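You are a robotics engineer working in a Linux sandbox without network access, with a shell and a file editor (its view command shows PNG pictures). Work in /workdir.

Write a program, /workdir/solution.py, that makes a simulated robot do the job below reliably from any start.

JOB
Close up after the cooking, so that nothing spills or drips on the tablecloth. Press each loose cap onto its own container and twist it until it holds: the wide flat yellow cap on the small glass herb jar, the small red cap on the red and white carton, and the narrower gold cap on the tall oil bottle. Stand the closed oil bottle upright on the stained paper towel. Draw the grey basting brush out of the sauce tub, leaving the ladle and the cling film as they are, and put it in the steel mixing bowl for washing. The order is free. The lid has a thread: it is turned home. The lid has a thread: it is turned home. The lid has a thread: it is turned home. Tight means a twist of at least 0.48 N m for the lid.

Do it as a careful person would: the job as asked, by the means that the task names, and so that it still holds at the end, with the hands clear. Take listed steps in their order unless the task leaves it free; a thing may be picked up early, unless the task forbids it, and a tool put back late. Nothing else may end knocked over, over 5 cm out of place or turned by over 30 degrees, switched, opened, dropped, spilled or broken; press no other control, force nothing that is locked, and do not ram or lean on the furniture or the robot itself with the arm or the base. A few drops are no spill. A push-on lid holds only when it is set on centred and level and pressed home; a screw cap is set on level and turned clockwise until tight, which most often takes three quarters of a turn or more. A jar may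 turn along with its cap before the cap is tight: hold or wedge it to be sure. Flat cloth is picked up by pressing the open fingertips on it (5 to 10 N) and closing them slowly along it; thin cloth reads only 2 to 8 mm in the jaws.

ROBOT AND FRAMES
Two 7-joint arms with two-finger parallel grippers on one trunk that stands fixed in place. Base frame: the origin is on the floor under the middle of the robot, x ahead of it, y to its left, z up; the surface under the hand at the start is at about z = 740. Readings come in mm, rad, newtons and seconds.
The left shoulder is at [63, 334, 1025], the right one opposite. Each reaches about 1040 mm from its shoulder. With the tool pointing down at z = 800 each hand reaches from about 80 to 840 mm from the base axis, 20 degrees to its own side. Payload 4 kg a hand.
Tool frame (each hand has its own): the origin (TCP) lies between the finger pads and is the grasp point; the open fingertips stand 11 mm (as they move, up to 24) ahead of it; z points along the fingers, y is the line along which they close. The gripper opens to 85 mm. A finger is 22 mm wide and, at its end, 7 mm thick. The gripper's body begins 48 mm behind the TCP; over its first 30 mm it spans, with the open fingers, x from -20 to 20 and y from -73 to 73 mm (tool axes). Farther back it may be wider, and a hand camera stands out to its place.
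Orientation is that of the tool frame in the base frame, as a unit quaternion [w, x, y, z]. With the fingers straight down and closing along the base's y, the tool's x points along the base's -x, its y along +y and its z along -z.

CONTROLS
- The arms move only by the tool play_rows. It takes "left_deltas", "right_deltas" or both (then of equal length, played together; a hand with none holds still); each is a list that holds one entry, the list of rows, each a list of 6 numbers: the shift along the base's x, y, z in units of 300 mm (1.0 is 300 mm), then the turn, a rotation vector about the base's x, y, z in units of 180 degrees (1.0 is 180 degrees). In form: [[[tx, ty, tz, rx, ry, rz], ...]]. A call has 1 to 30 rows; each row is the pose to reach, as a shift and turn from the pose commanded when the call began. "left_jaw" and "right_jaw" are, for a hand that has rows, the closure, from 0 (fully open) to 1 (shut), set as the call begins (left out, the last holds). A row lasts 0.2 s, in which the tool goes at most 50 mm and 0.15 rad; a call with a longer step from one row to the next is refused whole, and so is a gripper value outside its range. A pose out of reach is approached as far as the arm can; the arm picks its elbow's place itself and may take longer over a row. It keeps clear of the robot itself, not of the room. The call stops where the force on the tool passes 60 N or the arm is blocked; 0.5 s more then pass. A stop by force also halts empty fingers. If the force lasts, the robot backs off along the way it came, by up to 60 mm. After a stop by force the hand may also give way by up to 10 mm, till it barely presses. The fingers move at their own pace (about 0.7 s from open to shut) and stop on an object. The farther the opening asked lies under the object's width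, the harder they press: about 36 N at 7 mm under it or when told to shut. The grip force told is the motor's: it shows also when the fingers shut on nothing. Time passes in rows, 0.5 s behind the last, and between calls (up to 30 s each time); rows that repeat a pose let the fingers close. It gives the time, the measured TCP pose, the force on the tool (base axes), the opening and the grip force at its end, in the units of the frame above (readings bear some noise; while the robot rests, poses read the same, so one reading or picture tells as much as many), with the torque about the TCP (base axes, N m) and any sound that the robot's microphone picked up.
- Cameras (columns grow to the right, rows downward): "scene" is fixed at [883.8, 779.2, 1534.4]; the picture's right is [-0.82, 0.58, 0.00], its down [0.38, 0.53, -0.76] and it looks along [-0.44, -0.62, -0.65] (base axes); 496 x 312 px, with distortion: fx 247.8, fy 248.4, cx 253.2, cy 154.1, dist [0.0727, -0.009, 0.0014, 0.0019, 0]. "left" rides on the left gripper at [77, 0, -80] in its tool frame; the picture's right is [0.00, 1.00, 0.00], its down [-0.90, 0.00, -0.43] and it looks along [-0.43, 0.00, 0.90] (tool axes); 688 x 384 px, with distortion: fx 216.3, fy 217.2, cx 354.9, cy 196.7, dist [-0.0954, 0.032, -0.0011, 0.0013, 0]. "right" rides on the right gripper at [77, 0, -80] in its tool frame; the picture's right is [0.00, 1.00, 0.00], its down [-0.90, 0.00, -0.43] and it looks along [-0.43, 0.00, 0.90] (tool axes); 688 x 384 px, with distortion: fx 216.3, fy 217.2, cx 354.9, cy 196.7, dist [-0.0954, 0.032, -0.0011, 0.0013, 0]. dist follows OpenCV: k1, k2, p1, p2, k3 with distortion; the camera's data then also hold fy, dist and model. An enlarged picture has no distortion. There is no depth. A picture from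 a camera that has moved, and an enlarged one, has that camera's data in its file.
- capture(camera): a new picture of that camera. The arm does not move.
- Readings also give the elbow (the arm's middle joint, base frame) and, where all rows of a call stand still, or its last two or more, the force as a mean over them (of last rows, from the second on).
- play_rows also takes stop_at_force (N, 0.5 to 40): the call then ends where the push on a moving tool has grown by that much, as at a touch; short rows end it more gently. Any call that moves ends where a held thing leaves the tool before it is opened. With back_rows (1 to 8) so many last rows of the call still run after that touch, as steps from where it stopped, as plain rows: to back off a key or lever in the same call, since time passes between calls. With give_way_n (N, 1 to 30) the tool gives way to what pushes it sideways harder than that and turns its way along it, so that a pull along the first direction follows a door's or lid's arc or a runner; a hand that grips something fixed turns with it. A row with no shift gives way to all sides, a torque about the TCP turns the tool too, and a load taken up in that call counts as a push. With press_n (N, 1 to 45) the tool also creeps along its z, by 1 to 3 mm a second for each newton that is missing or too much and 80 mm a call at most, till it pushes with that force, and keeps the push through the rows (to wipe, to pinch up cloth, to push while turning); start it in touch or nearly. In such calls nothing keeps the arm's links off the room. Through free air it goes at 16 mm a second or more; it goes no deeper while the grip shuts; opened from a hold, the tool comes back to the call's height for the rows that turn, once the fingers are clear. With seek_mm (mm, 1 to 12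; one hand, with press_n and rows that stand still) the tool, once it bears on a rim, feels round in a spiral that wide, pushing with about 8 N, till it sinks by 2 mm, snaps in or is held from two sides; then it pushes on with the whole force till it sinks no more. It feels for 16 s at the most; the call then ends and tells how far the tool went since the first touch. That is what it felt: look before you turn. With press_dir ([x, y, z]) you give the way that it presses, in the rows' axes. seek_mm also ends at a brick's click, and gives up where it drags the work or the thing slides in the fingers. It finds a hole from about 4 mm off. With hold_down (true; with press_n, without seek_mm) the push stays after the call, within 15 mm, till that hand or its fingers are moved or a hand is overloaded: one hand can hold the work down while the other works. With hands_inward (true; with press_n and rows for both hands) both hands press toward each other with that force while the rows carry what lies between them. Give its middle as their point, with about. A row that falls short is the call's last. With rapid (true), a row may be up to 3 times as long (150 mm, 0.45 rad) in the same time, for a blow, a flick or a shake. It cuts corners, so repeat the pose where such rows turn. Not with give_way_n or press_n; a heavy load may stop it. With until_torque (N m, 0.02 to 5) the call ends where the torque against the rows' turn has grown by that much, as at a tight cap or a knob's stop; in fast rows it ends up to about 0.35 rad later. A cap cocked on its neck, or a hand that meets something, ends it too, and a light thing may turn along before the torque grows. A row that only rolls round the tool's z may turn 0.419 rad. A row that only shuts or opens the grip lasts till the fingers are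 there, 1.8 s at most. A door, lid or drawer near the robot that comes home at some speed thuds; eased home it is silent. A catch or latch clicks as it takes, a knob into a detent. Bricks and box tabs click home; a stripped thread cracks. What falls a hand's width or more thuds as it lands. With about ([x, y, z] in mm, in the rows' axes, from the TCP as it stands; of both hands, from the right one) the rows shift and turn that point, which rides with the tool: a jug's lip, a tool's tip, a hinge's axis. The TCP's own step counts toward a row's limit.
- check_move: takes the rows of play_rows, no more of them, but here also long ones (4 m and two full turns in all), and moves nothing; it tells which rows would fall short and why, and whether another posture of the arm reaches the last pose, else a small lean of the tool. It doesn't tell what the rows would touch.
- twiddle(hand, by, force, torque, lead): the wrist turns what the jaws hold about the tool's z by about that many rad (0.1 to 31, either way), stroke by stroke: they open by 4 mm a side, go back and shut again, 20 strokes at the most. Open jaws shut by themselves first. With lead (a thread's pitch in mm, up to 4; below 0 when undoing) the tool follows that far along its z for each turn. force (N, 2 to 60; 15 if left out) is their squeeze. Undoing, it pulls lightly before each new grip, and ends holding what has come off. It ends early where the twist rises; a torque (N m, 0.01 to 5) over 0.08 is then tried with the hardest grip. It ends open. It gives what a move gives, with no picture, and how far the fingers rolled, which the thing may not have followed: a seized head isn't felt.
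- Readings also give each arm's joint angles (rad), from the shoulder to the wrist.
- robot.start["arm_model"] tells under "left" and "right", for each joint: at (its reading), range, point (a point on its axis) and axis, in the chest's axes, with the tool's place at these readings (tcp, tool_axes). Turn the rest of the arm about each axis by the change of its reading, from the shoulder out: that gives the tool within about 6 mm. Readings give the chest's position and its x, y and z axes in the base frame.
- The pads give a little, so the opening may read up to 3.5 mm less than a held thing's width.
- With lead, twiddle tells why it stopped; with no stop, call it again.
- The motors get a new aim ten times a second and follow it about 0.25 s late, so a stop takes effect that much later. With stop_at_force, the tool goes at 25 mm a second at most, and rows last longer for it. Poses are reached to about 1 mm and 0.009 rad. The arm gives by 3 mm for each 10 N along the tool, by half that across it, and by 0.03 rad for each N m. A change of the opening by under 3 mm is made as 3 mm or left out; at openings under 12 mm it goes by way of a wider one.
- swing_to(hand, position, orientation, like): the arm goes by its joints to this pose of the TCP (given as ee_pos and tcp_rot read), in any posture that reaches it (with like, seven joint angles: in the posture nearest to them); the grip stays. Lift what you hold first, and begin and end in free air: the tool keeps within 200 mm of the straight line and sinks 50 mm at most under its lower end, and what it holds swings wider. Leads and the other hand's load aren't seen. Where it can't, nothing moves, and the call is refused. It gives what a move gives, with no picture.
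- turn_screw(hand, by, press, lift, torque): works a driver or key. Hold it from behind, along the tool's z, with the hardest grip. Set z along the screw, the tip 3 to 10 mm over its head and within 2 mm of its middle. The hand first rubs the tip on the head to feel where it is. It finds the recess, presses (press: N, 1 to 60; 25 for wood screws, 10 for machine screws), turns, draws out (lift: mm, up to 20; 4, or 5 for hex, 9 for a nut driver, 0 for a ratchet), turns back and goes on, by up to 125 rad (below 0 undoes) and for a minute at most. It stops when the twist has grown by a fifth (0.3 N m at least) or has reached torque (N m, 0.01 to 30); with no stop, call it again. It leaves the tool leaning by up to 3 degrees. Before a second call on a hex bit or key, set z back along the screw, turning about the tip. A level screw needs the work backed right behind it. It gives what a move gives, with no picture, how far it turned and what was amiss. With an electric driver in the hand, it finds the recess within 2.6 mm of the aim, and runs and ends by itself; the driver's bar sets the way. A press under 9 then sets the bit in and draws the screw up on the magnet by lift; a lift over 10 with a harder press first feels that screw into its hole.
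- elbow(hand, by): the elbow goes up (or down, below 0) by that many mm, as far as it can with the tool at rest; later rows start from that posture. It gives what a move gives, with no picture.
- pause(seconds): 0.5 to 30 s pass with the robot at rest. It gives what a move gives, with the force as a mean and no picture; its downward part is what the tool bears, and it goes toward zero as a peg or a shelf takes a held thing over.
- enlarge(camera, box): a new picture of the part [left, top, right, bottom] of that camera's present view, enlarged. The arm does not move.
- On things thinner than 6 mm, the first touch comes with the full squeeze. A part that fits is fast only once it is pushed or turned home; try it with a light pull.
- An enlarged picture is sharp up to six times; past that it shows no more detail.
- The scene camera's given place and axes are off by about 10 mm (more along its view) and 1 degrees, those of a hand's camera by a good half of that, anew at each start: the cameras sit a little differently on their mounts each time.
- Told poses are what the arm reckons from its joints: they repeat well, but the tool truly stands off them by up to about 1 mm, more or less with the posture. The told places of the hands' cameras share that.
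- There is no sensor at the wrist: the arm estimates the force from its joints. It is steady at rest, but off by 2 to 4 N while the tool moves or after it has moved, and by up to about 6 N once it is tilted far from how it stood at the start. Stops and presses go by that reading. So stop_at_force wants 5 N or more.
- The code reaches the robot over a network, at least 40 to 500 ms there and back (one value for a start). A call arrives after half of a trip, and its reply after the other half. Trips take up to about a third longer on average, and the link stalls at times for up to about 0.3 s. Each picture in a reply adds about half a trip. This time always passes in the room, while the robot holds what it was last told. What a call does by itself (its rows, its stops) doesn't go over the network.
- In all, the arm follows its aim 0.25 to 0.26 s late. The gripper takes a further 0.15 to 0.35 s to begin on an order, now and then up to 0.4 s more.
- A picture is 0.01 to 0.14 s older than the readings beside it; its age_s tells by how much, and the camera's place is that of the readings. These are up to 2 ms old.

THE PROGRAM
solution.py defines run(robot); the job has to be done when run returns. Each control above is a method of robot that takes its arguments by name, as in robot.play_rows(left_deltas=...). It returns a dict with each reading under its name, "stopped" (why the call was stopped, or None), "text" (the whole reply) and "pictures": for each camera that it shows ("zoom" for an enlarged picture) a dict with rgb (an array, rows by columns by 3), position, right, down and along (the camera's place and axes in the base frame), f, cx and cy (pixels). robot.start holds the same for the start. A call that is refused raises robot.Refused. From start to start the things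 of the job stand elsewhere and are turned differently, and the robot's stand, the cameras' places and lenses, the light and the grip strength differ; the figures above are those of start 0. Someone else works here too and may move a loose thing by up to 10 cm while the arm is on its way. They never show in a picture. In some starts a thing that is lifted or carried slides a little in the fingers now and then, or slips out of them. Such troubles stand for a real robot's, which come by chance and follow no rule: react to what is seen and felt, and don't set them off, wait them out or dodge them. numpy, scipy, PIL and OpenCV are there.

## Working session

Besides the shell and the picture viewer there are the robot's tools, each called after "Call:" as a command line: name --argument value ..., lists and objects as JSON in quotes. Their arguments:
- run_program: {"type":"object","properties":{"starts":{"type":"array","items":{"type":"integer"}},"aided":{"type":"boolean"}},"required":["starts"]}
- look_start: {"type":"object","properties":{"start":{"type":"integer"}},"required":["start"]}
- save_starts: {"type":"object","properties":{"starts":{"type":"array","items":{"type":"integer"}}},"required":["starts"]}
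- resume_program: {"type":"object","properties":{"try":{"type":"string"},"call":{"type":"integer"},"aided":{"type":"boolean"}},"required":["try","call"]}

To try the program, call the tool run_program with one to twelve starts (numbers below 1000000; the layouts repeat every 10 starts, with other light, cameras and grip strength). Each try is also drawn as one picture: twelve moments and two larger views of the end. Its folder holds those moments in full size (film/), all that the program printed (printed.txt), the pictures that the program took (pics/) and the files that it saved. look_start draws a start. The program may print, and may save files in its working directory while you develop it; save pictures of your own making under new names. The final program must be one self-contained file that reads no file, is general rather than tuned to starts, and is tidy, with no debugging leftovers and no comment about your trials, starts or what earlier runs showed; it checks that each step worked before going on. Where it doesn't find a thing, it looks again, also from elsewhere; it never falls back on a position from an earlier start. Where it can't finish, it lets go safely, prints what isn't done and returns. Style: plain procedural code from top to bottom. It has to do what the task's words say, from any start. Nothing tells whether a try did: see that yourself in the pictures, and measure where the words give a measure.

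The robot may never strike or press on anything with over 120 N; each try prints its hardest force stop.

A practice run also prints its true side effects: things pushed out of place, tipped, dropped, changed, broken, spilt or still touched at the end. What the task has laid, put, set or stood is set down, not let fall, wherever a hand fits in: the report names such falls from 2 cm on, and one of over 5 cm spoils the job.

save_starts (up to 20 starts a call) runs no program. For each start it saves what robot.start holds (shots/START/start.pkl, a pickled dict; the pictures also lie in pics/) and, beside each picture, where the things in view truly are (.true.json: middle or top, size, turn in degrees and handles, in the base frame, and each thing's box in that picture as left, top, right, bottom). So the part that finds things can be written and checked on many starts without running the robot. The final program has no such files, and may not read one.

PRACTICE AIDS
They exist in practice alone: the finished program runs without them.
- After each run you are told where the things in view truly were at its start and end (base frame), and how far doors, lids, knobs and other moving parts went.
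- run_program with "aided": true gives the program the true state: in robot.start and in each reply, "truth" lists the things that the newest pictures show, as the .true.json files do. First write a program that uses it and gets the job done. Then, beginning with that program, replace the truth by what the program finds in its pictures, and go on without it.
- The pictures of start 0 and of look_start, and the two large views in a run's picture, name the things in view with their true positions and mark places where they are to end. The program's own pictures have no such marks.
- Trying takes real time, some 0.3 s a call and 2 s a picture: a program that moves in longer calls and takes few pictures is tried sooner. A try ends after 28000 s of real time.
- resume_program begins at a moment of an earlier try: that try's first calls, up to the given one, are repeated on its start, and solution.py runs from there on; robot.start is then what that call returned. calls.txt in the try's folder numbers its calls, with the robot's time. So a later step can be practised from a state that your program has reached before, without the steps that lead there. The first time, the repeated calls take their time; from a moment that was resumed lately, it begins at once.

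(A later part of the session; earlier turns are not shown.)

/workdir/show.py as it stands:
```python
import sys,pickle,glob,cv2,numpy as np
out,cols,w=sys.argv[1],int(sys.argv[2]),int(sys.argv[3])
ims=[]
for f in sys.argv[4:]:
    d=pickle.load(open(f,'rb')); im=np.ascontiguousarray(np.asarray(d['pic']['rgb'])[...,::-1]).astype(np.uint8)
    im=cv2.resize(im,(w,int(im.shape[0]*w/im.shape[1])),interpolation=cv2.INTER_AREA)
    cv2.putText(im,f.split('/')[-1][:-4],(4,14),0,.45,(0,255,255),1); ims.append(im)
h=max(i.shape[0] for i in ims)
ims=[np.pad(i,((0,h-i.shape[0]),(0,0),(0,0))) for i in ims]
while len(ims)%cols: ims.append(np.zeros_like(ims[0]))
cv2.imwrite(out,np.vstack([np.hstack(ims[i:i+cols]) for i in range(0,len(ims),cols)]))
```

```bash
cd /workdir; cat > pr.sh <<'E'
grep -v "^  \." $1/printed.txt | grep -v "^brush {\|^{" | sed 's/stopped in row.*hand): /STOP /; s/the force on the tool changed.*/force/; s/the torque grew.*/torque/; s/ tilt 0//' | cut -c1-${2:-175}
E
sh pr.sh runs/013_start0; echo; for s in 8 14; do sh pr.sh runs/013_start$s | grep "^touch\|^press\|^seek\|^Trou\|^MOVED\|^room\|^hold" | cut -c1-150; sh pr.sh runs/013_start$s | grep "^twist" | awk '{printf "%s/%s/%s ", $2,$4,$6}'; echo; done
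```

```text
took brush l 67.8 [591.3, 452.2, 863.1] F [0.0, -0.5, -0.1] Tz -0.17 0.02 w 29.3 35.2 in [48.6 -0.1 26. ] tilt 3 yaw -12.0 z [821.0, 853.0]  
lifted brush l 70.8 [591.6, 452.1, 992.5] F [0.9, 1.0, -1.5] Tz -0.18 0.02 w 29.3 35.9 in [48.5  0.8 25.4] tilt 3 yaw -12.0 z [951.0, 982.0]  
lay [376.1827172  248.39584312 749.        ] -2.4
over l 76.1 [376.4, 248.7, 912.6] F [0.8, 1.9, 0.9] Tz -0.23 0.01 w 29.3 35.8 in [48.   0.1 25.9] tilt 3 yaw -138.0 z [873.0, 902.0]  
lowered l 80.3 [376.0, 248.7, 773.2] F [0.5, 1.0, 3.1] Tz -0.14 0.07 w 29.3 35.6 in [48.1  0.9 24. ] tilt 3 yaw -138.0 z [737.0, 761.0] STOP force
laid l 83.5 [376.2, 248.3, 902.8] F [-0.5, 0.4, 0.3] Tz -0.14 -0.01 w 49.9 0.1   
took brush r 105.9 [372.3, 243.8, 772.3] F [0.4, 0.4, 2.5] Tz -0.12 -0.04 w 27.5 35.4 in [-45.5   0.2  10.3] tilt 1 yaw -136.0 z [739.0, 760.0]  
lifted brush r 109.0 [372.0, 244.7, 902.1] F [0.2, -1.2, 0.9] Tz 0.09 -0.03 w 27.5 35.7 in [-45.8   1.   10. ] tilt 1 yaw -136.0 z [869.0, 889.0]  
lay [ 313. -518.  802.] -1.5707963267948966
over r 121.4 [313.1, -512.1, 968.3] F [0.4, -0.8, 0.6] Tz -0.06 0.08 w 27.5 36.3 in [-44.8   0.1  10.1] tilt 33 yaw -90.0 z [890.0, 1052.0]  
lowered r 126.0 [313.5, -511.5, 824.1] F [-0.4, 0.5, 1.4] Tz -0.02 0.02 w 27.3 35.8 in [-44.1   0.3   7.4] tilt 35 yaw -89.0 z [744.0, 914.0] STOP force
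laid r 129.2 [313.5, -511.0, 954.4] F [-0.5, 0.4, 0.3] Tz 0.02 0.02 w 49.9 0.1   
took yellow cap r 154.7 [330.2, 20.2, 766.8] F [1.3, 0.0, 1.8] Tz -0.05 0.08 w 38.7 35.6 in [-0.3  0.2 17.8] yaw 0.0 z [740.0, 758.0]  
lifted yellow cap r 155.9 [330.1, 19.9, 806.5] F [1.0, -0.8, 0.5] Tz -0.17 0.08 w 38.7 35.7 in [-0.2 -0.1 17.5] yaw 0.0 z [780.0, 798.0]  
hovered r 160.0 [271.6, -220.4, 959.6] F [0.0, -0.3, 0.7] Tz -0.11 0.01 w 38.7 35.7 in [-0.3 -0.8 17.6] yaw 111.0 z [933.0, 951.0]  ['taken']
hold jar az-105 dip17 up z47 w43 st1.6 used 0.1 yaw -1.20 [244.0, -149.0, np.float64(-0.3839724354387525)]
over r 166.5 [244.2, -148.7, 869.4] F [0.0, 0.3, 0.8] Tz -0.07 -0.01 w 38.7 35.1 in [-0.3 -0.2 17.4] yaw 111.0 z [843.0, 861.0]  
touch 10.9 r 169.0 [244.2, -148.6, 855.3] F [-1.1, 0.8, 0.3] Tz 0.05 -0.02 w 38.7 35.7 in [-0.3 -0.3 17.3] yaw 111.0 z [828.0, 847.0] STOP force
took jar l 191.6 [245.5, -142.5, 787.5] F [-3.6, -1.4, -2.6] Tz 0.03 0.52 w 42.5 35.7 in [ 4.3 -0.3  5.6] yaw -22.0 z [740.0, 840.0]  
held r 191.6 [244.3, -148.6, 855.3] F [1.4, 1.4, -0.2] Tz 0.03 0.52 w 38.7 35.4 in [-0.2 -0.4 17.3] yaw 111.0 z [828.0, 847.0]  
press 10.9 r 193.2 [244.5, -148.6, 855.3] F [-0.1, 0.1, 8.9] Tz 0.04 0.49 w 38.7 36.0 in [-0.1 -0.6 17.3] yaw 111.0 z [828.0, 847.0]  
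twist 1.49 depth 11.9 felt 0.17 r 197.1 [244.2, -149.0, 854.3] F [-0.5, -0.2, 7.1] Tz -0.04 0.32 w 38.7 35.8 in [-0.3 -0.1 17.3] yaw 25.0 z [827.0, 846.0]  
twist 3.14 depth 14.6 felt 0.09 r 206.4 [244.3, -149.1, 851.6] F [1.3, 1.8, 1.4] Tz 0.05 0.21 w 38.7 35.4 in [-0.4 -0.2 15.6] yaw -69.0 z [827.0, 845.0]  
twist 4.39 depth 14.6 felt -0.29 r 215.9 [244.1, -149.4, 851.6] F [1.5, 1.1, 0.5] Tz -0.4 0.48 w 38.7 35.5 in [ 0.1 -0.4 16.6] yaw -141.0 z [826.0, 844.0] STOP torque
twist 4.42 depth 14.5 felt 0.53 r 216.9 [243.8, -149.1, 851.7] F [-0.1, 0.3, 0.8] Tz 0.17 -0.34 w 38.7 35.1 in [ 0.1 -0.  16.7] yaw -143.0 z [826.0, 844.0]  
twist 4.48 depth 14.5 felt 0.62 r 217.9 [243.6, -148.9, 851.7] F [0.5, -0.6, 1.3] Tz 0.37 -0.43 w 38.7 35.6 in [-0.6 -0.5 16.7] yaw -146.0 z [826.0, 844.0]  
twist 4.53 depth 14.6 felt 0.70 r 219.0 [243.6, -149.0, 851.6] F [-0.1, 1.1, 0.9] Tz 0.57 -0.51 w 38.7 35.2 in [-0.6 -0.5 16.6] yaw -149.0 z [826.0, 844.0]  
twist 4.59 depth 14.6 felt 0.79 r 220.0 [243.6, -149.0, 851.6] F [-0.4, 0.4, 2.4] Tz 0.73 -0.6 w 38.7 35.8 in [-0.6 -0.4 16.6] yaw -152.0 z [826.0, 844.0]  
twist 4.65 depth 14.5 felt 0.71 r 221.0 [244.1, -148.6, 851.7] F [-2.0, 1.0, 1.6] Tz 0.49 -0.52 w 38.7 35.7 in [ 0.1 -0.6 16.7] yaw -156.0 z [826.0, 844.0]  
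twist 4.72 depth 14.4 felt 0.81 r 222.0 [243.8, -148.3, 851.8] F [0.3, 2.6, 1.7] Tz 0.63 -0.62 w 38.7 35.9 in [ 0.2 -0.1 16.8] yaw -159.0 z [826.0, 844.0]  
took red cap r 263.1 [329.7, -79.9, 766.4] F [0.8, 0.3, 0.5] Tz -0.01 0.06 w 27.3 36.2 in [ 0.3  0.2 20.4] yaw 0.0 z [740.0, 751.0]  
lifted red cap r 264.3 [330.1, -80.6, 806.1] F [0.4, -0.6, 0.4] Tz -0.1 0.11 w 27.3 35.5 in [-0.1  0.5 21.1] yaw 0.0 z [780.0, 791.0]  
hovered r 270.4 [456.4, -282.2, 993.0] F [0.2, -0.1, 0.4] Tz 0.01 0.19 w 27.3 36.1 in [ 0.4 -0.4 21. ] yaw 119.0 z [966.0, 978.0]  ['taken']
hold carton az-90 dip29 dn z70 w75 st1.6 used 0.3 yaw -1.06 [419.0, -215.0, np.float64(0.0)]
over r 281.4 [419.4, -215.4, 902.3] F [-0.3, 0.0, 0.8] Tz -0.04 0.24 w 27.3 35.2 in [ 0.5 -0.2 21.3] yaw 119.0 z [876.0, 887.0]  
touch 4.6 r 283.5 [418.7, -214.6, 894.7] F [0.5, 0.4, 1.3] Tz 0.04 0.21 w 27.3 36.1 in [ 0.9 -0.3 20.7] yaw 119.0 z [868.0, 880.0] STOP force
took carton l 305.5 [417.9, -214.7, 810.4] F [-3.2, -1.9, -2.5] Tz 0.08 0.23 w 73.3 13.2 in [3.3 1.1 1. ] yaw 1.0 z [740.0, 873.0]  
held r 305.5 [419.2, -214.7, 894.7] F [0.9, 0.5, 1.0] Tz 0.08 0.23 w 27.3 35.8 in [ 0.7  0.2 20.7] yaw 119.0 z [868.0, 880.0]  
press 4.4 r 307.0 [419.2, -214.7, 894.9] F [-0.9, -0.4, 10.0] Tz 0.08 0.21 w 27.3 36.2 in [ 0.7  0.2 20.9] yaw 119.0 z [868.0, 879.0]  
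twist 1.35 depth 5.4 felt 0.01 r 310.4 [418.7, -214.8, 893.9] F [-0.4, -0.6, 7.9] Tz -0.13 0.2 w 27.3 36.3 in [ 0.7 -0.3 20.9] yaw 42.0 z [868.0, 879.0]  
twist 3.00 depth 8.7 felt 0.06 r 320.5 [419.4, -214.9, 890.6] F [2.7, 1.4, 0.2] Tz -0.09 0.19 w 27.3 35.7 in [-0.5 -0.1 18.6] tilt 1 yaw -53.0 z [867.0, 878.0]  
twist 4.55 depth 9.7 felt -0.18 r 329.3 [419.5, -214.7, 889.6] F [1.3, 0.1, 0.7] Tz -0.03 0.4 w 27.3 35.6 in [-0.6 -0.2 18.6] yaw -141.0 z [866.0, 877.0] STOP torque
twist 4.58 depth 9.7 felt 0.44 r 330.3 [419.5, -214.6, 889.6] F [1.8, -0.6, 0.9] Tz 0.41 -0.22 w 27.3 35.8 in [-0.7 -0.2 18.6] yaw -144.0 z [866.0, 877.0]  
twist 4.63 depth 9.5 felt 0.33 r 335.7 [419.0, -214.8, 889.8] F [0.0, -0.3, 0.8] Tz 0.45 -0.02 w 26.8 35.9 in [-0.3 -0.2 18.8] yaw -145.0 z [866.0, 877.0]  
twist 4.69 depth 9.5 felt 0.38 r 336.7 [419.0, -214.7, 889.8] F [-0.8, 0.0, 0.1] Tz 0.47 -0.07 w 26.8 35.4 in [-0.3 -0.2 18.8] yaw -149.0 z [866.0, 877.0]  
twist 4.75 depth 9.6 felt 0.34 r 337.7 [419.0, -214.7, 889.7] F [0.0, -0.5, 1.1] Tz 0.47 -0.03 w 26.8 36.1 in [-0.3 -0.2 18.7] yaw -152.0 z [866.0, 877.0]  
twist 4.80 depth 9.7 felt 0.54 r 338.8 [418.8, -215.0, 889.6] F [1.2, -0.2, 2.2] Tz 0.78 -0.23 w 26.8 35.6 in [-0.2  0.1 18.6] yaw -155.0 z [865.0, 877.0]  
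twist 4.86 depth 9.7 felt 0.72 r 339.8 [419.2, -214.9, 889.6] F [0.5, 0.4, 1.2] Tz 0.71 -0.41 w 26.8 35.5 in [ 0.7  0.3 18.6] yaw -156.0 z [865.0, 877.0]  
twist 4.92 depth 9.8 felt 0.62 r 340.8 [419.2, -214.8, 889.5] F [0.0, -0.5, 1.0] Tz 0.8 -0.31 w 27.3 35.9 in [ 0.7  0.1 18.5] yaw -156.0 z [865.0, 877.0]  
twist 4.98 depth 9.8 felt 0.59 r 341.8 [419.2, -214.7, 889.5] F [0.2, -1.0, 0.7] Tz 0.67 -0.28 w 27.3 35.1 in [ 0.6  0.  18.5] yaw -155.0 z [865.0, 877.0]  
twist 5.04 depth 9.7 felt 0.49 r 342.8 [419.2, -214.5, 889.6] F [-1.0, 0.0, 0.2] Tz 0.48 -0.18 w 26.8 35.7 in [-0.6 -0.4 18.6] yaw -155.0 z [866.0, 877.0]  
twist 5.11 depth 9.8 felt 0.42 r 343.8 [419.3, -214.9, 889.5] F [-0.7, -0.5, 0.8] Tz 0.56 -0.11 w 26.8 36.2 in [-0.  -0.3 18.5] yaw -155.0 z [865.0, 877.0]  
twist 5.16 depth 9.8 felt 0.61 r 344.8 [419.2, -214.6, 889.5] F [0.4, -0.4, 1.4] Tz 0.71 -0.3 w 26.8 35.7 in [ 0.6 -0.1 18.5] yaw -155.0 z [865.0, 877.0]  
twist 5.22 depth 9.6 felt 0.63 r 345.9 [419.3, -214.5, 889.7] F [-1.7, 0.5, 1.6] Tz 0.7 -0.32 w 26.8 35.7 in [ 0.5 -0.2 18.7] yaw -156.0 z [866.0, 877.0]  
twist 5.29 depth 9.7 felt 0.70 r 346.9 [419.2, -214.9, 889.6] F [-0.7, -0.7, 2.5] Tz 0.75 -0.39 w 26.8 35.9 in [ 0.9 -0.1 18.6] yaw -156.0 z [866.0, 877.0]  
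room ('bottle', [np.float64(417.0), np.float64(-345.0), np.float64(-3.01941960595019)])
took bottle r 388.1 [337.2, -284.7, 1008.8] F [-0.2, 0.2, 0.3] Tz -0.03 0.11 w 27.3 36.2 in [ -0.9   0.6 124.8] yaw -173.0 z [740.0, 1028.0]  
lifted bottle 7 r 389.1 [337.3, -285.0, 1015.7] F [-0.1, 1.1, -4.6] Tz -0.17 0.11 w 27.3 36.1 in [ -0.3   0.3 124.7] yaw -173.0 z [747.0, 1035.0]  
carried bottle r 390.9 [418.1, -345.7, 1015.7] F [0.7, -0.5, -5.4] Tz -0.03 0.09 w 26.8 35.7 in [  0.9  -0.2 124.7] tilt 1 yaw -173.0 z [746.0, 1036.0]  
lowered r 392.6 [417.8, -344.5, 1009.0] F [0.3, 0.1, -5.3] Tz -0.04 0.08 w 26.8 35.3 in [  0.4   0.  125. ] tilt 1 yaw -173.0 z [740.0, 1029.0] STOP force
took gold cap r 407.7 [329.6, -199.7, 766.5] F [0.2, 0.2, 0.7] Tz 0.08 0.17 w 31.9 35.0 in [ 0.1  0.4 16.5] yaw 0.0 z [740.0, 760.0]  
lifted gold cap r 408.9 [330.5, -200.1, 807.2] F [-0.1, 0.6, -0.6] Tz -0.13 0.19 w 31.9 35.2 in [ 0.4  0.1 16.2] yaw 0.0 z [781.0, 801.0]  
hovered r 415.0 [462.4, -411.6, 1147.9] F [0.4, 1.0, 1.8] Tz 0.02 0.21 w 31.9 35.5 in [ 0.7  0.  16.9] yaw 93.0 z [1121.0, 1141.0]  ['taken']
hold bottle az-83 dip17 up z177 w62 st2.4 used 0.0 yaw -2.00 [421.0, -346.0, np.float64(-3.01941960595019)]
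over r 420.9 [420.7, -346.2, 1058.0] F [0.4, 0.0, 1.2] Tz -0.02 0.18 w 31.9 35.3 in [ 0.4  0.2 17. ] yaw 35.0 z [1031.0, 1051.0]  
touch 13.7 r 423.9 [420.2, -346.0, 1041.2] F [-0.9, 0.5, 1.5] Tz -0.02 0.17 w 31.9 35.1 in [-0.1 -0.1 16.2] yaw 35.0 z [1014.0, 1035.0] STOP force
took bottle l 445.1 [420.2, -341.6, 916.8] F [-2.7, -0.2, -1.5] Tz -0.08 0.29 w 62.0 35.3 in [-30.   -1.2  14.1] yaw -170.0 z [740.0, 1028.0]  
held r 445.1 [420.9, -346.0, 1040.6] F [1.1, -1.0, -0.9] Tz -0.08 0.29 w 31.9 35.0 in [ 0.8 -0.3 15.6] tilt 1 yaw 39.0 z [1014.0, 1035.0]  
press 14.3 r 446.7 [421.5, -345.9, 1040.6] F [1.1, -1.2, 9.4] Tz 0.02 0.27 w 31.9 35.0 in [ 1.  -0.  15.6] yaw 39.0 z [1014.0, 1035.0]  
twist 2.39 depth 16.1 felt 0.19 r 452.1 [421.8, -345.8, 1038.8] F [-0.8, -0.2, 7.5] Tz 0.02 0.08 w 31.9 35.0 in [ 0.2 -0.1 15.8] yaw -98.0 z [1013.0, 1033.0]  
twist 4.49 depth 20.4 felt -0.61 r 462.9 [422.2, -345.4, 1034.5] F [1.4, -0.5, 1.0] Tz -0.43 0.8 w 32.3 35.0 in [ 0.3  0.4 12.5] yaw 142.0 z [1012.0, 1032.0] STOP torque
twist 4.52 depth 20.4 felt 0.10 r 463.9 [421.9, -344.9, 1034.5] F [0.7, 1.3, 0.9] Tz 0.29 0.09 w 32.3 35.8 in [ 0.  -0.2 12.5] yaw 140.0 z [1012.0, 1032.0]  
twist 4.58 depth 20.6 felt 0.31 r 464.9 [421.5, -345.0, 1034.3] F [0.8, 0.7, 0.8] Tz 0.57 -0.12 w 32.3 35.5 in [-0.3  0.3 12.3] yaw 138.0 z [1012.0, 1032.0]  
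twist 4.64 depth 20.7 felt 0.35 r 465.9 [421.8, -344.9, 1034.2] F [0.7, 0.3, 0.8] Tz 0.55 -0.16 w 32.3 35.9 in [ 0.1 -0.2 12.2] yaw 136.0 z [1012.0, 1032.0]  
twist 4.70 depth 20.7 felt 0.35 r 467.0 [421.7, -344.9, 1034.2] F [0.7, 0.0, 1.1] Tz 0.5 -0.16 w 31.9 35.7 in [ 0.1 -0.3 12.2] yaw 136.0 z [1012.0, 1032.0]  
twist 4.74 depth 19.7 felt 0.53 r 473.4 [421.7, -345.0, 1035.2] F [-0.1, -0.3, 1.5] Tz 0.45 -0.08 w 31.9 35.9 in [ 0.1  0.1 13.2] yaw 136.0 z [1012.0, 1032.0]  
twist 4.80 depth 19.7 felt 0.60 r 474.4 [421.5, -344.9, 1035.2] F [0.0, 0.7, 1.3] Tz 0.59 -0.15 w 31.9 35.8 in [-0.4 -0.5 13.2] yaw 135.0 z [1012.0, 1032.0]  
twist 4.86 depth 19.7 felt 0.59 r 475.5 [421.2, -345.0, 1035.2] F [0.4, 0.2, 0.7] Tz 0.69 -0.14 w 31.9 35.9 in [-1.   0.3 13.2] yaw 133.0 z [1012.0, 1032.0]  
twist 4.92 depth 19.7 felt 0.63 r 476.5 [421.3, -345.1, 1035.2] F [0.2, 0.5, 2.3] Tz 0.75 -0.18 w 31.9 35.9 in [-1.   0.2 13.2] yaw 131.0 z [1012.0, 1032.0]  
twist 4.98 depth 19.8 felt 0.65 r 477.5 [421.4, -345.0, 1035.1] F [1.8, 0.3, -0.7] Tz 0.63 -0.2 w 31.9 35.5 in [-0.4 -0.4 13.1] yaw 128.0 z [1012.0, 1032.0]  
twist 5.03 depth 19.8 felt 0.69 r 478.5 [421.6, -345.0, 1035.1] F [0.5, 0.8, 0.9] Tz 0.74 -0.24 w 31.9 35.9 in [-0.5 -0.5 13.1] yaw 125.0 z [1012.0, 1032.0]  
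twist 5.09 depth 19.7 felt 0.73 r 479.6 [421.4, -344.9, 1035.2] F [1.3, 0.1, 0.9] Tz 0.84 -0.28 w 32.3 35.8 in [-1.2  0.5 13.2] yaw 124.0 z [1012.0, 1032.0]  
twist 5.15 depth 19.8 felt 0.67 r 480.6 [421.6, -344.7, 1035.1] F [0.5, 0.1, 1.9] Tz 0.76 -0.22 w 32.3 35.7 in [-1.4  0.5 13.1] yaw 124.0 z [1012.0, 1032.0]  
twist 5.22 depth 19.8 felt 0.64 r 481.6 [421.8, -345.0, 1035.1] F [0.7, 1.3, 2.4] Tz 0.65 -0.19 w 32.3 35.7 in [-0.7 -0.6 13.1] yaw 125.0 z [1012.0, 1032.0]  
lifted bottle 7 l 493.4 [421.1, -340.6, 919.8] F [-2.7, -1.5, -9.8] Tz 0.02 0.28 w 61.6 34.0 in [-29.9  -1.5  14.2] yaw -172.0 z [743.0, 1031.0]  
carried bottle l 501.6 [357.2, 241.8, 926.6] F [-1.6, -1.6, -10.5] Tz -0.1 0.31 w 61.6 34.0 in [-29.8  -0.8  14.1] yaw -178.0 z [750.0, 1038.0]  
lowered l 503.3 [357.4, 241.7, 917.9] F [-2.4, -1.6, -7.0] Tz -0.1 0.45 w 61.6 33.7 in [-30.1  -0.6  14.2] yaw -178.0 z [741.0, 1029.0] STOP force
Done.

hold jar az-90 dip17 up z47 w43 st1.1 used 0.0 yaw 2.19 [319.0, -84.0, np.float64(-2.1467549799530254)]
touch 11.3 r 185.7 [319.1, -84.2, 854.9] F [0.3, -0.4, -0.3] Tz -0.07 0.09 w 38.8 43.0 in [-0.2 -0.1 16.9] yaw -54.0 z [828.0, 847.0] STOP force
press 11.4 r 217.5 [319.1, -83.4, 854.8] F [-1.5, -2.3, 9.3] Tz -0.06 -0.1 w 38.8 42.8 in [-0.4 -0.2 17.8] yaw -54.0 z [828.0, 847.0]  
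hold carton az-90 dip29 dn z70 w75 st1.2 used 0.1 yaw -1.11 [460.0, -90.0, np.float64(0.0)]
touch 4.4 r 324.4 [459.3, -90.2, 894.9] F [-1.2, -0.4, -0.5] Tz -0.05 -0.08 w 27.3 42.5 in [ 0.4 -0.1 20.9] yaw 116.0 z [869.0, 880.0] STOP force
press 4.3 r 344.1 [459.8, -90.2, 895.0] F [-2.6, -2.7, 10.0] Tz -0.07 -0.13 w 27.3 42.6 in [ 0.1  0.3 21. ] yaw 116.0 z [868.0, 880.0]  
hold bottle az-74 dip17 up z177 w62 st2.4 used 0.0 yaw -1.69 [435.0, -233.0, np.float64(-2.8623399732707004)]
touch 13.3 r 457.2 [433.2, -232.9, 1041.6] F [-2.4, 0.3, -0.3] Tz -0.14 0.12 w 32.5 42.6 in [ 0.9 -0.2 16.6] yaw -7.0 z [1014.0, 1035.0] STOP force
press 13.8 r 480.3 [434.7, -233.0, 1041.1] F [-2.6, 0.0, 9.1] Tz -0.02 0.0 w 32.5 42.6 in [ 0.8 -0.7 16.1] yaw -3.0 z [1015.0, 1035.0]  
1.05/12.0/0.08 2.10/15.6/0.07 3.15/15.6/0.05 4.19/15.8/0.06 4.47/15.2/-0.32 4.50/15.1/0.43 4.55/15.1/0.68 4.61/15.2/0.81 1.05/5.1/0.03 2.24/11.3/0.08 3.44/11.4/-0.01 4.43/11.2/-0.14 4.48/11.2/0.23 4.53/11.3/0.30 4.59/11.3/0.37 4.64/11.4/0.61 4.69/11.4/0.69 4.75/11.4/0.72 4.81/11.5/0.75 4.87/11.5/0.81 2.40/15.4/-0.01 4.46/20.3/-0.19 4.49/20.4/0.45 4.55/20.2/0.57 4.61/20.3/0.58 4.67/20.2/0.61 4.73/20.3/0.66 4.76/19.8/0.70 4.82/19.8/0.64 4.88/19.8/0.71 4.94/19.8/0.72 5.00/19.9/0.67 5.06/20.0/0.53 5.12/20.1/0.46 5.18/20.0/0.52 
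hold jar az-90 dip17 up z47 w43 st1.2 used 0.1 yaw 2.10 [444.0, -62.0, np.float64(-0.3141592653589793)]
touch 12.1 r 159.2 [444.4, -61.7, 854.1] F [0.1, 0.6, 1.4] Tz 0.06 0.01 w 38.8 36.5 in [ 0.1  0.5 16.1] yaw -60.0 z [828.0, 847.0] STOP force
press 12.2 r 184.3 [444.4, -61.5, 854.0] F [-2.2, 0.2, 9.6] Tz -0.1 0.24 w 38.8 36.3 in [ 0.3  0.6 17. ] yaw -60.0 z [828.0, 847.0]  
room ('carton', [np.float64(308.0), np.float64(76.0), np.float64(2.91469985083053)])
hold carton az-103 dip17 dn z90 w75 st1.9 used 0.3 yaw -1.11 [307.0, 76.0, np.float64(2.91469985083053)]
touch 4.2 r 295.4 [307.4, 75.8, 895.1] F [0.8, 1.4, -0.1] Tz -0.07 -0.05 w 27.2 36.7 in [ 0.5 -0.3 21.1] yaw 106.0 z [868.0, 880.0] STOP force
press 4.3 r 310.6 [307.0, 76.5, 895.0] F [0.0, -0.3, 10.0] Tz -0.19 0.01 w 27.2 36.8 in [-0.1 -0.9 21. ] tilt 1 yaw 108.0 z [868.0, 880.0]  
room ('bottle', [np.float64(370.0), np.float64(-270.0), np.float64(1.5009831567151235)])
hold bottle az-94 dip17 up z177 w62 st2.4 used 0.0 yaw -1.75 [371.0, -268.0, np.float64(1.5009831567151235)]
touch -0.6 r 435.7 [371.8, -267.9, 1055.5] F [0.4, 1.6, 0.2] Tz 0.06 -0.01 w 32.4 36.9 in [ 0.7 -1.  17.5] yaw -10.0 z [1028.0, 1048.0] STOP force
press -0.6 r 457.4 [371.9, -267.8, 1055.5] F [0.9, 1.7, 10.0] Tz -0.07 0.18 w 32.4 36.6 in [ 0.7 -0.1 17.5] yaw -10.0 z [1028.0, 1048.0]  
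seek 13.1 r 462.5 [371.5, -268.8, 1041.8] F [0.8, 2.2, -1.1] Tz -0.07 0.23 w 32.4 36.8 in [ 0.5 -0.7 16.8] yaw -9.0 z [1014.0, 1035.0] STOP it sank an
1.04/12.8/-0.03 2.23/17.0/0.12 3.44/17.3/0.01 4.40/16.8/-0.34 4.44/16.9/0.35 4.50/17.0/0.46 4.55/17.0/0.58 4.59/16.7/0.87 1.64/5.2/0.03 3.59/10.7/-0.12 4.43/10.2/-0.18 4.48/10.2/0.17 4.54/10.3/0.19 4.88/10.4/-0.04 4.92/10.3/0.53 4.98/10.4/0.65 5.04/10.4/0.64 5.10/10.4/0.65 5.16/10.4/0.58 5.22/10.4/0.53 5.28/10.4/0.58 5.34/10.4/0.70 5.39/10.4/0.77 5.46/10.5/0.74 5.49/9.8/0.64 5.55/9.9/0.67 5.61/10.0/0.66 2.40/14.4/0.34 2.47/12.9/0.08 2.53/13.0/-0.04 4.42/14.2/-0.29 4.46/14.2/0.22 4.51/14.2/0.33 4.57/14.3/0.37 4.63/14.4/0.50 4.69/14.6/0.55 4.75/14.6/0.48 4.79/14.0/0.90 
```

View /workdir/runs/013_start0/film.png

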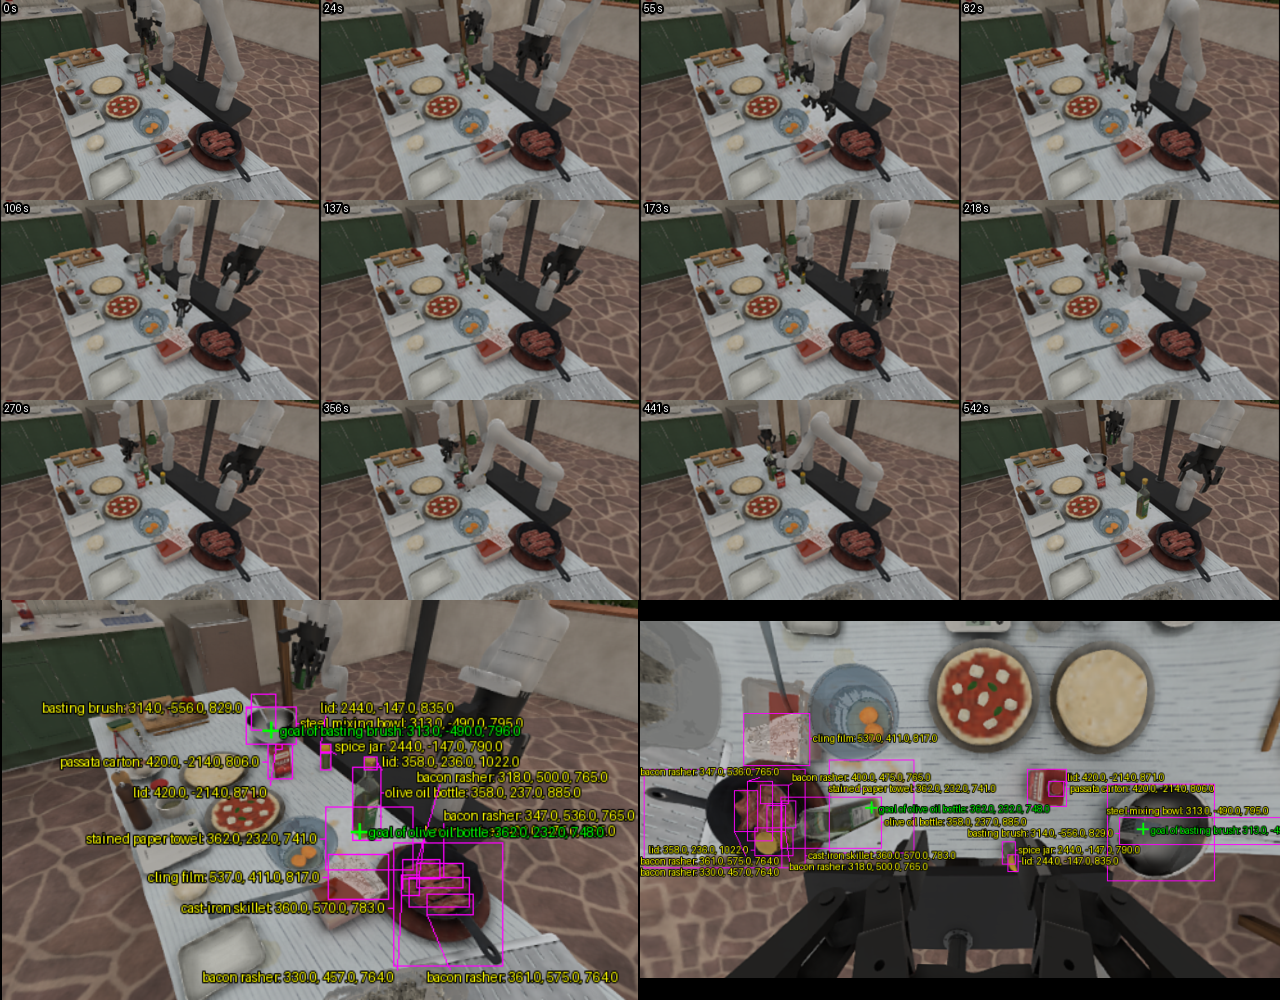

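```bash
cd /workdir && ls runs/013_start0 | tr '\n' ' '; python3 show.py v/a.png 3 560 runs/013_start0/d00[1-5]* runs/013_start8/d00[1-5]* runs/013_start14/d00[13]*
```

```text
calls.txt d001_surveyleft.pkl d002_surveyright.pkl d003_surveyright.pkl d004_surveyright.pkl d005_surveyleft.pkl d006_calib.pkl d007_calib.pkl d008_calib.pkl d009_calib.pkl d010_brushleft.pkl d011_brushzleft.pkl d012_brushleft.pkl d013_brushzleft.pkl d014_brushgripped.pkl d015_brushlifted.pkl d016_brushover.pkl d017_brushright.pkl d018_brushzright.pkl d019_brushright.pkl d020_brushzright.pkl d021_brushgripped.pkl d022_brushlifted.pkl d023_brushover.pkl d024_inbowl.pkl d025_yellowcap.pkl d026_wideyellowcap.pkl d027_heldyellowcap.pkl d028_jar.pkl d029_widejar.pkl d030_heldyellowcap.pkl d031_heldyellowcap.pkl d032_sidejar.pkl d033_closedjar.pkl d034_jar.pkl d035_widejar.pkl d036_redcap.pkl d037_wideredcap.pkl d038_heldredcap.pkl d039_carton.pkl d040_widecarton.pkl d041_heldredcap.pkl d042_heldredcap.pkl d043_sidecarton.pkl d044_closedcarton.pkl d045_carton.pkl d046_widecarton.pkl d047_bottle.pkl d048_widebottle.pkl d049_bottle.pkl d050_widebottle.pkl d051_goldcap.pkl d052_widegoldcap.pkl d053_heldgoldcap.pkl d054_bottle.pkl d055_widebottle.pkl d056_heldgoldcap.pkl d057_heldgoldcap.pkl d058_sidebottle.pkl d059_closedbottle.pkl d060_bottle.pkl d061_widebottle.pkl d062_bottle.pkl d063_widebottle.pkl d064_surveyleft.pkl d065_surveyright.pkl d066_surveyright.pkl d067_surveyright.pkl d068_surveyleft.pkl film film.png pics printed.txt solution.py 
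```

View /workdir/v/a.png

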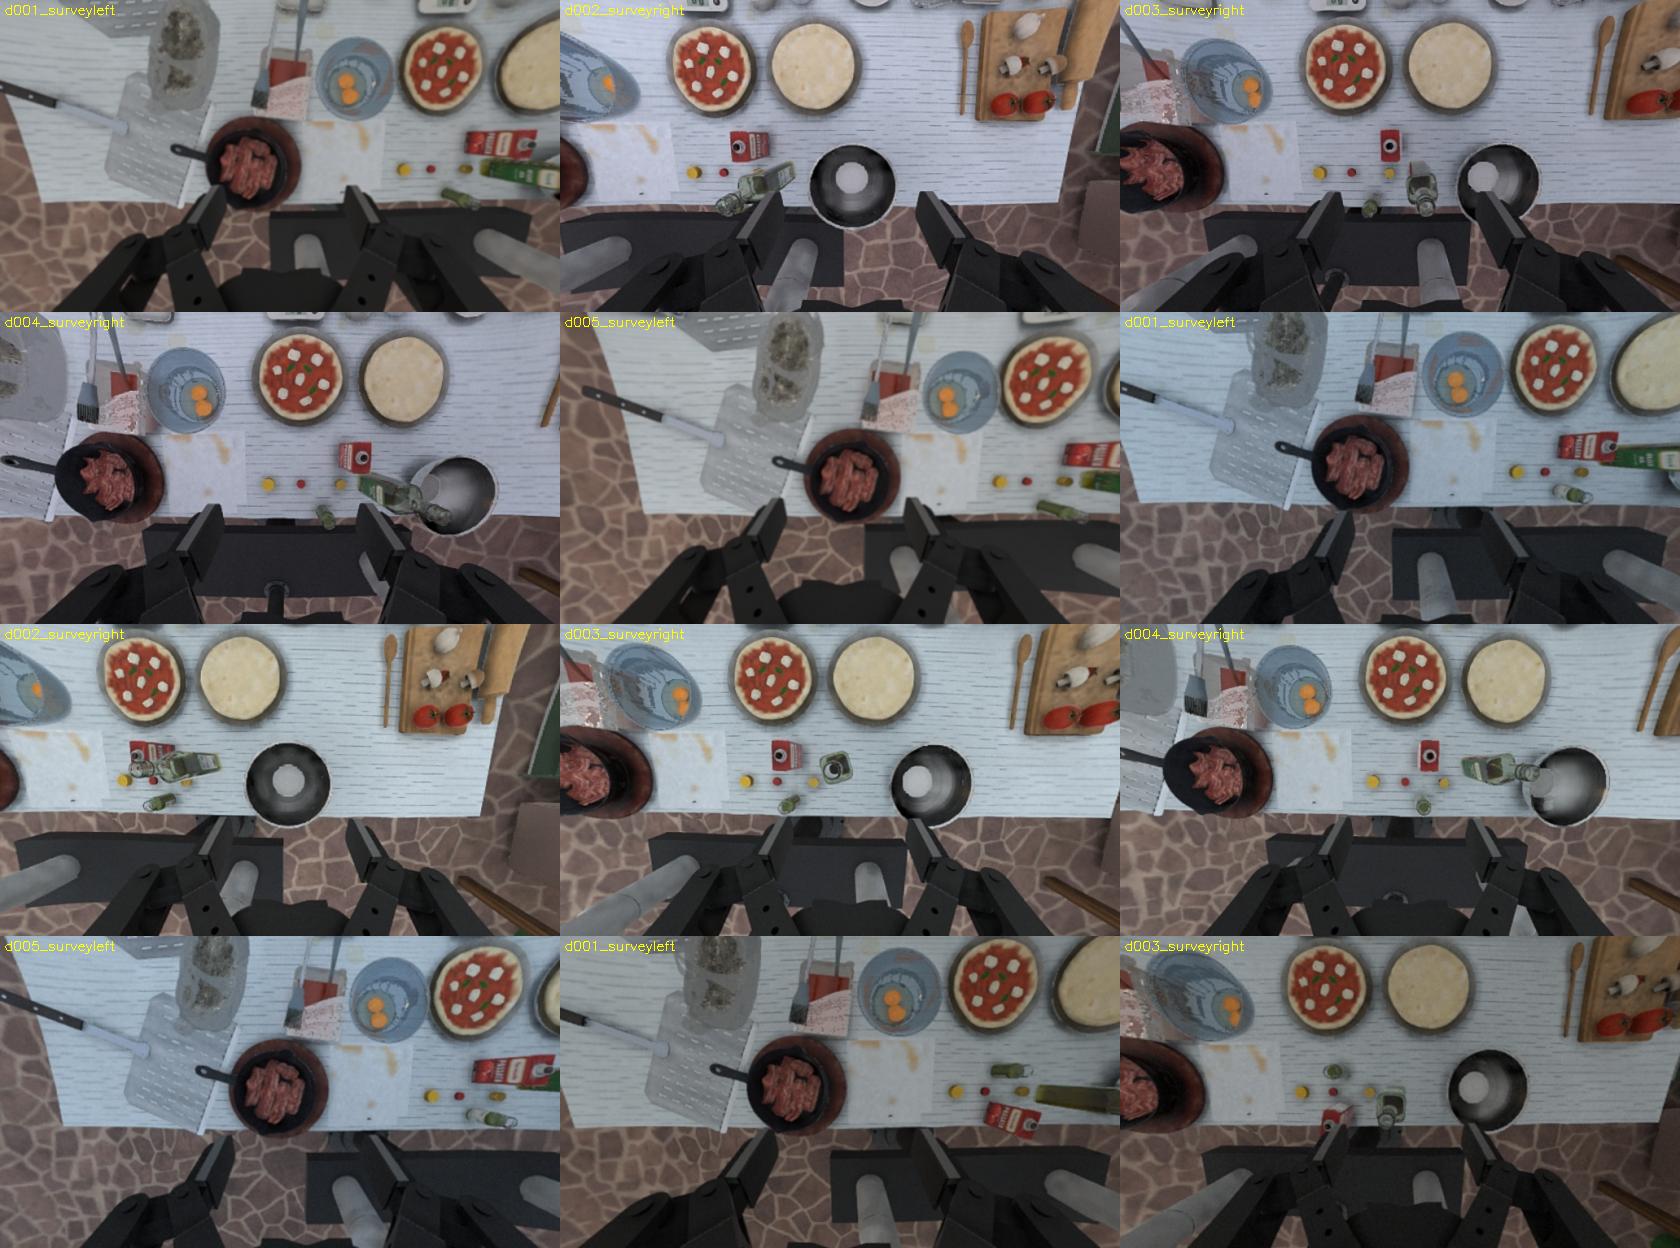

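```bash
cd /workdir && python3 show.py v/a.png 3 520 runs/013_start0/d01[0-9]* runs/013_start0/d02[1-4]* runs/013_start14/d011*; python3 show.py v/b.png 6 280 runs/013_start0/d006* runs/013_start*/*held* runs/013_start*/d???_bottle.pkl  runs/013_start0/d???_{jar,carton,goldcap}.pkl
```

```text
(no output)
```

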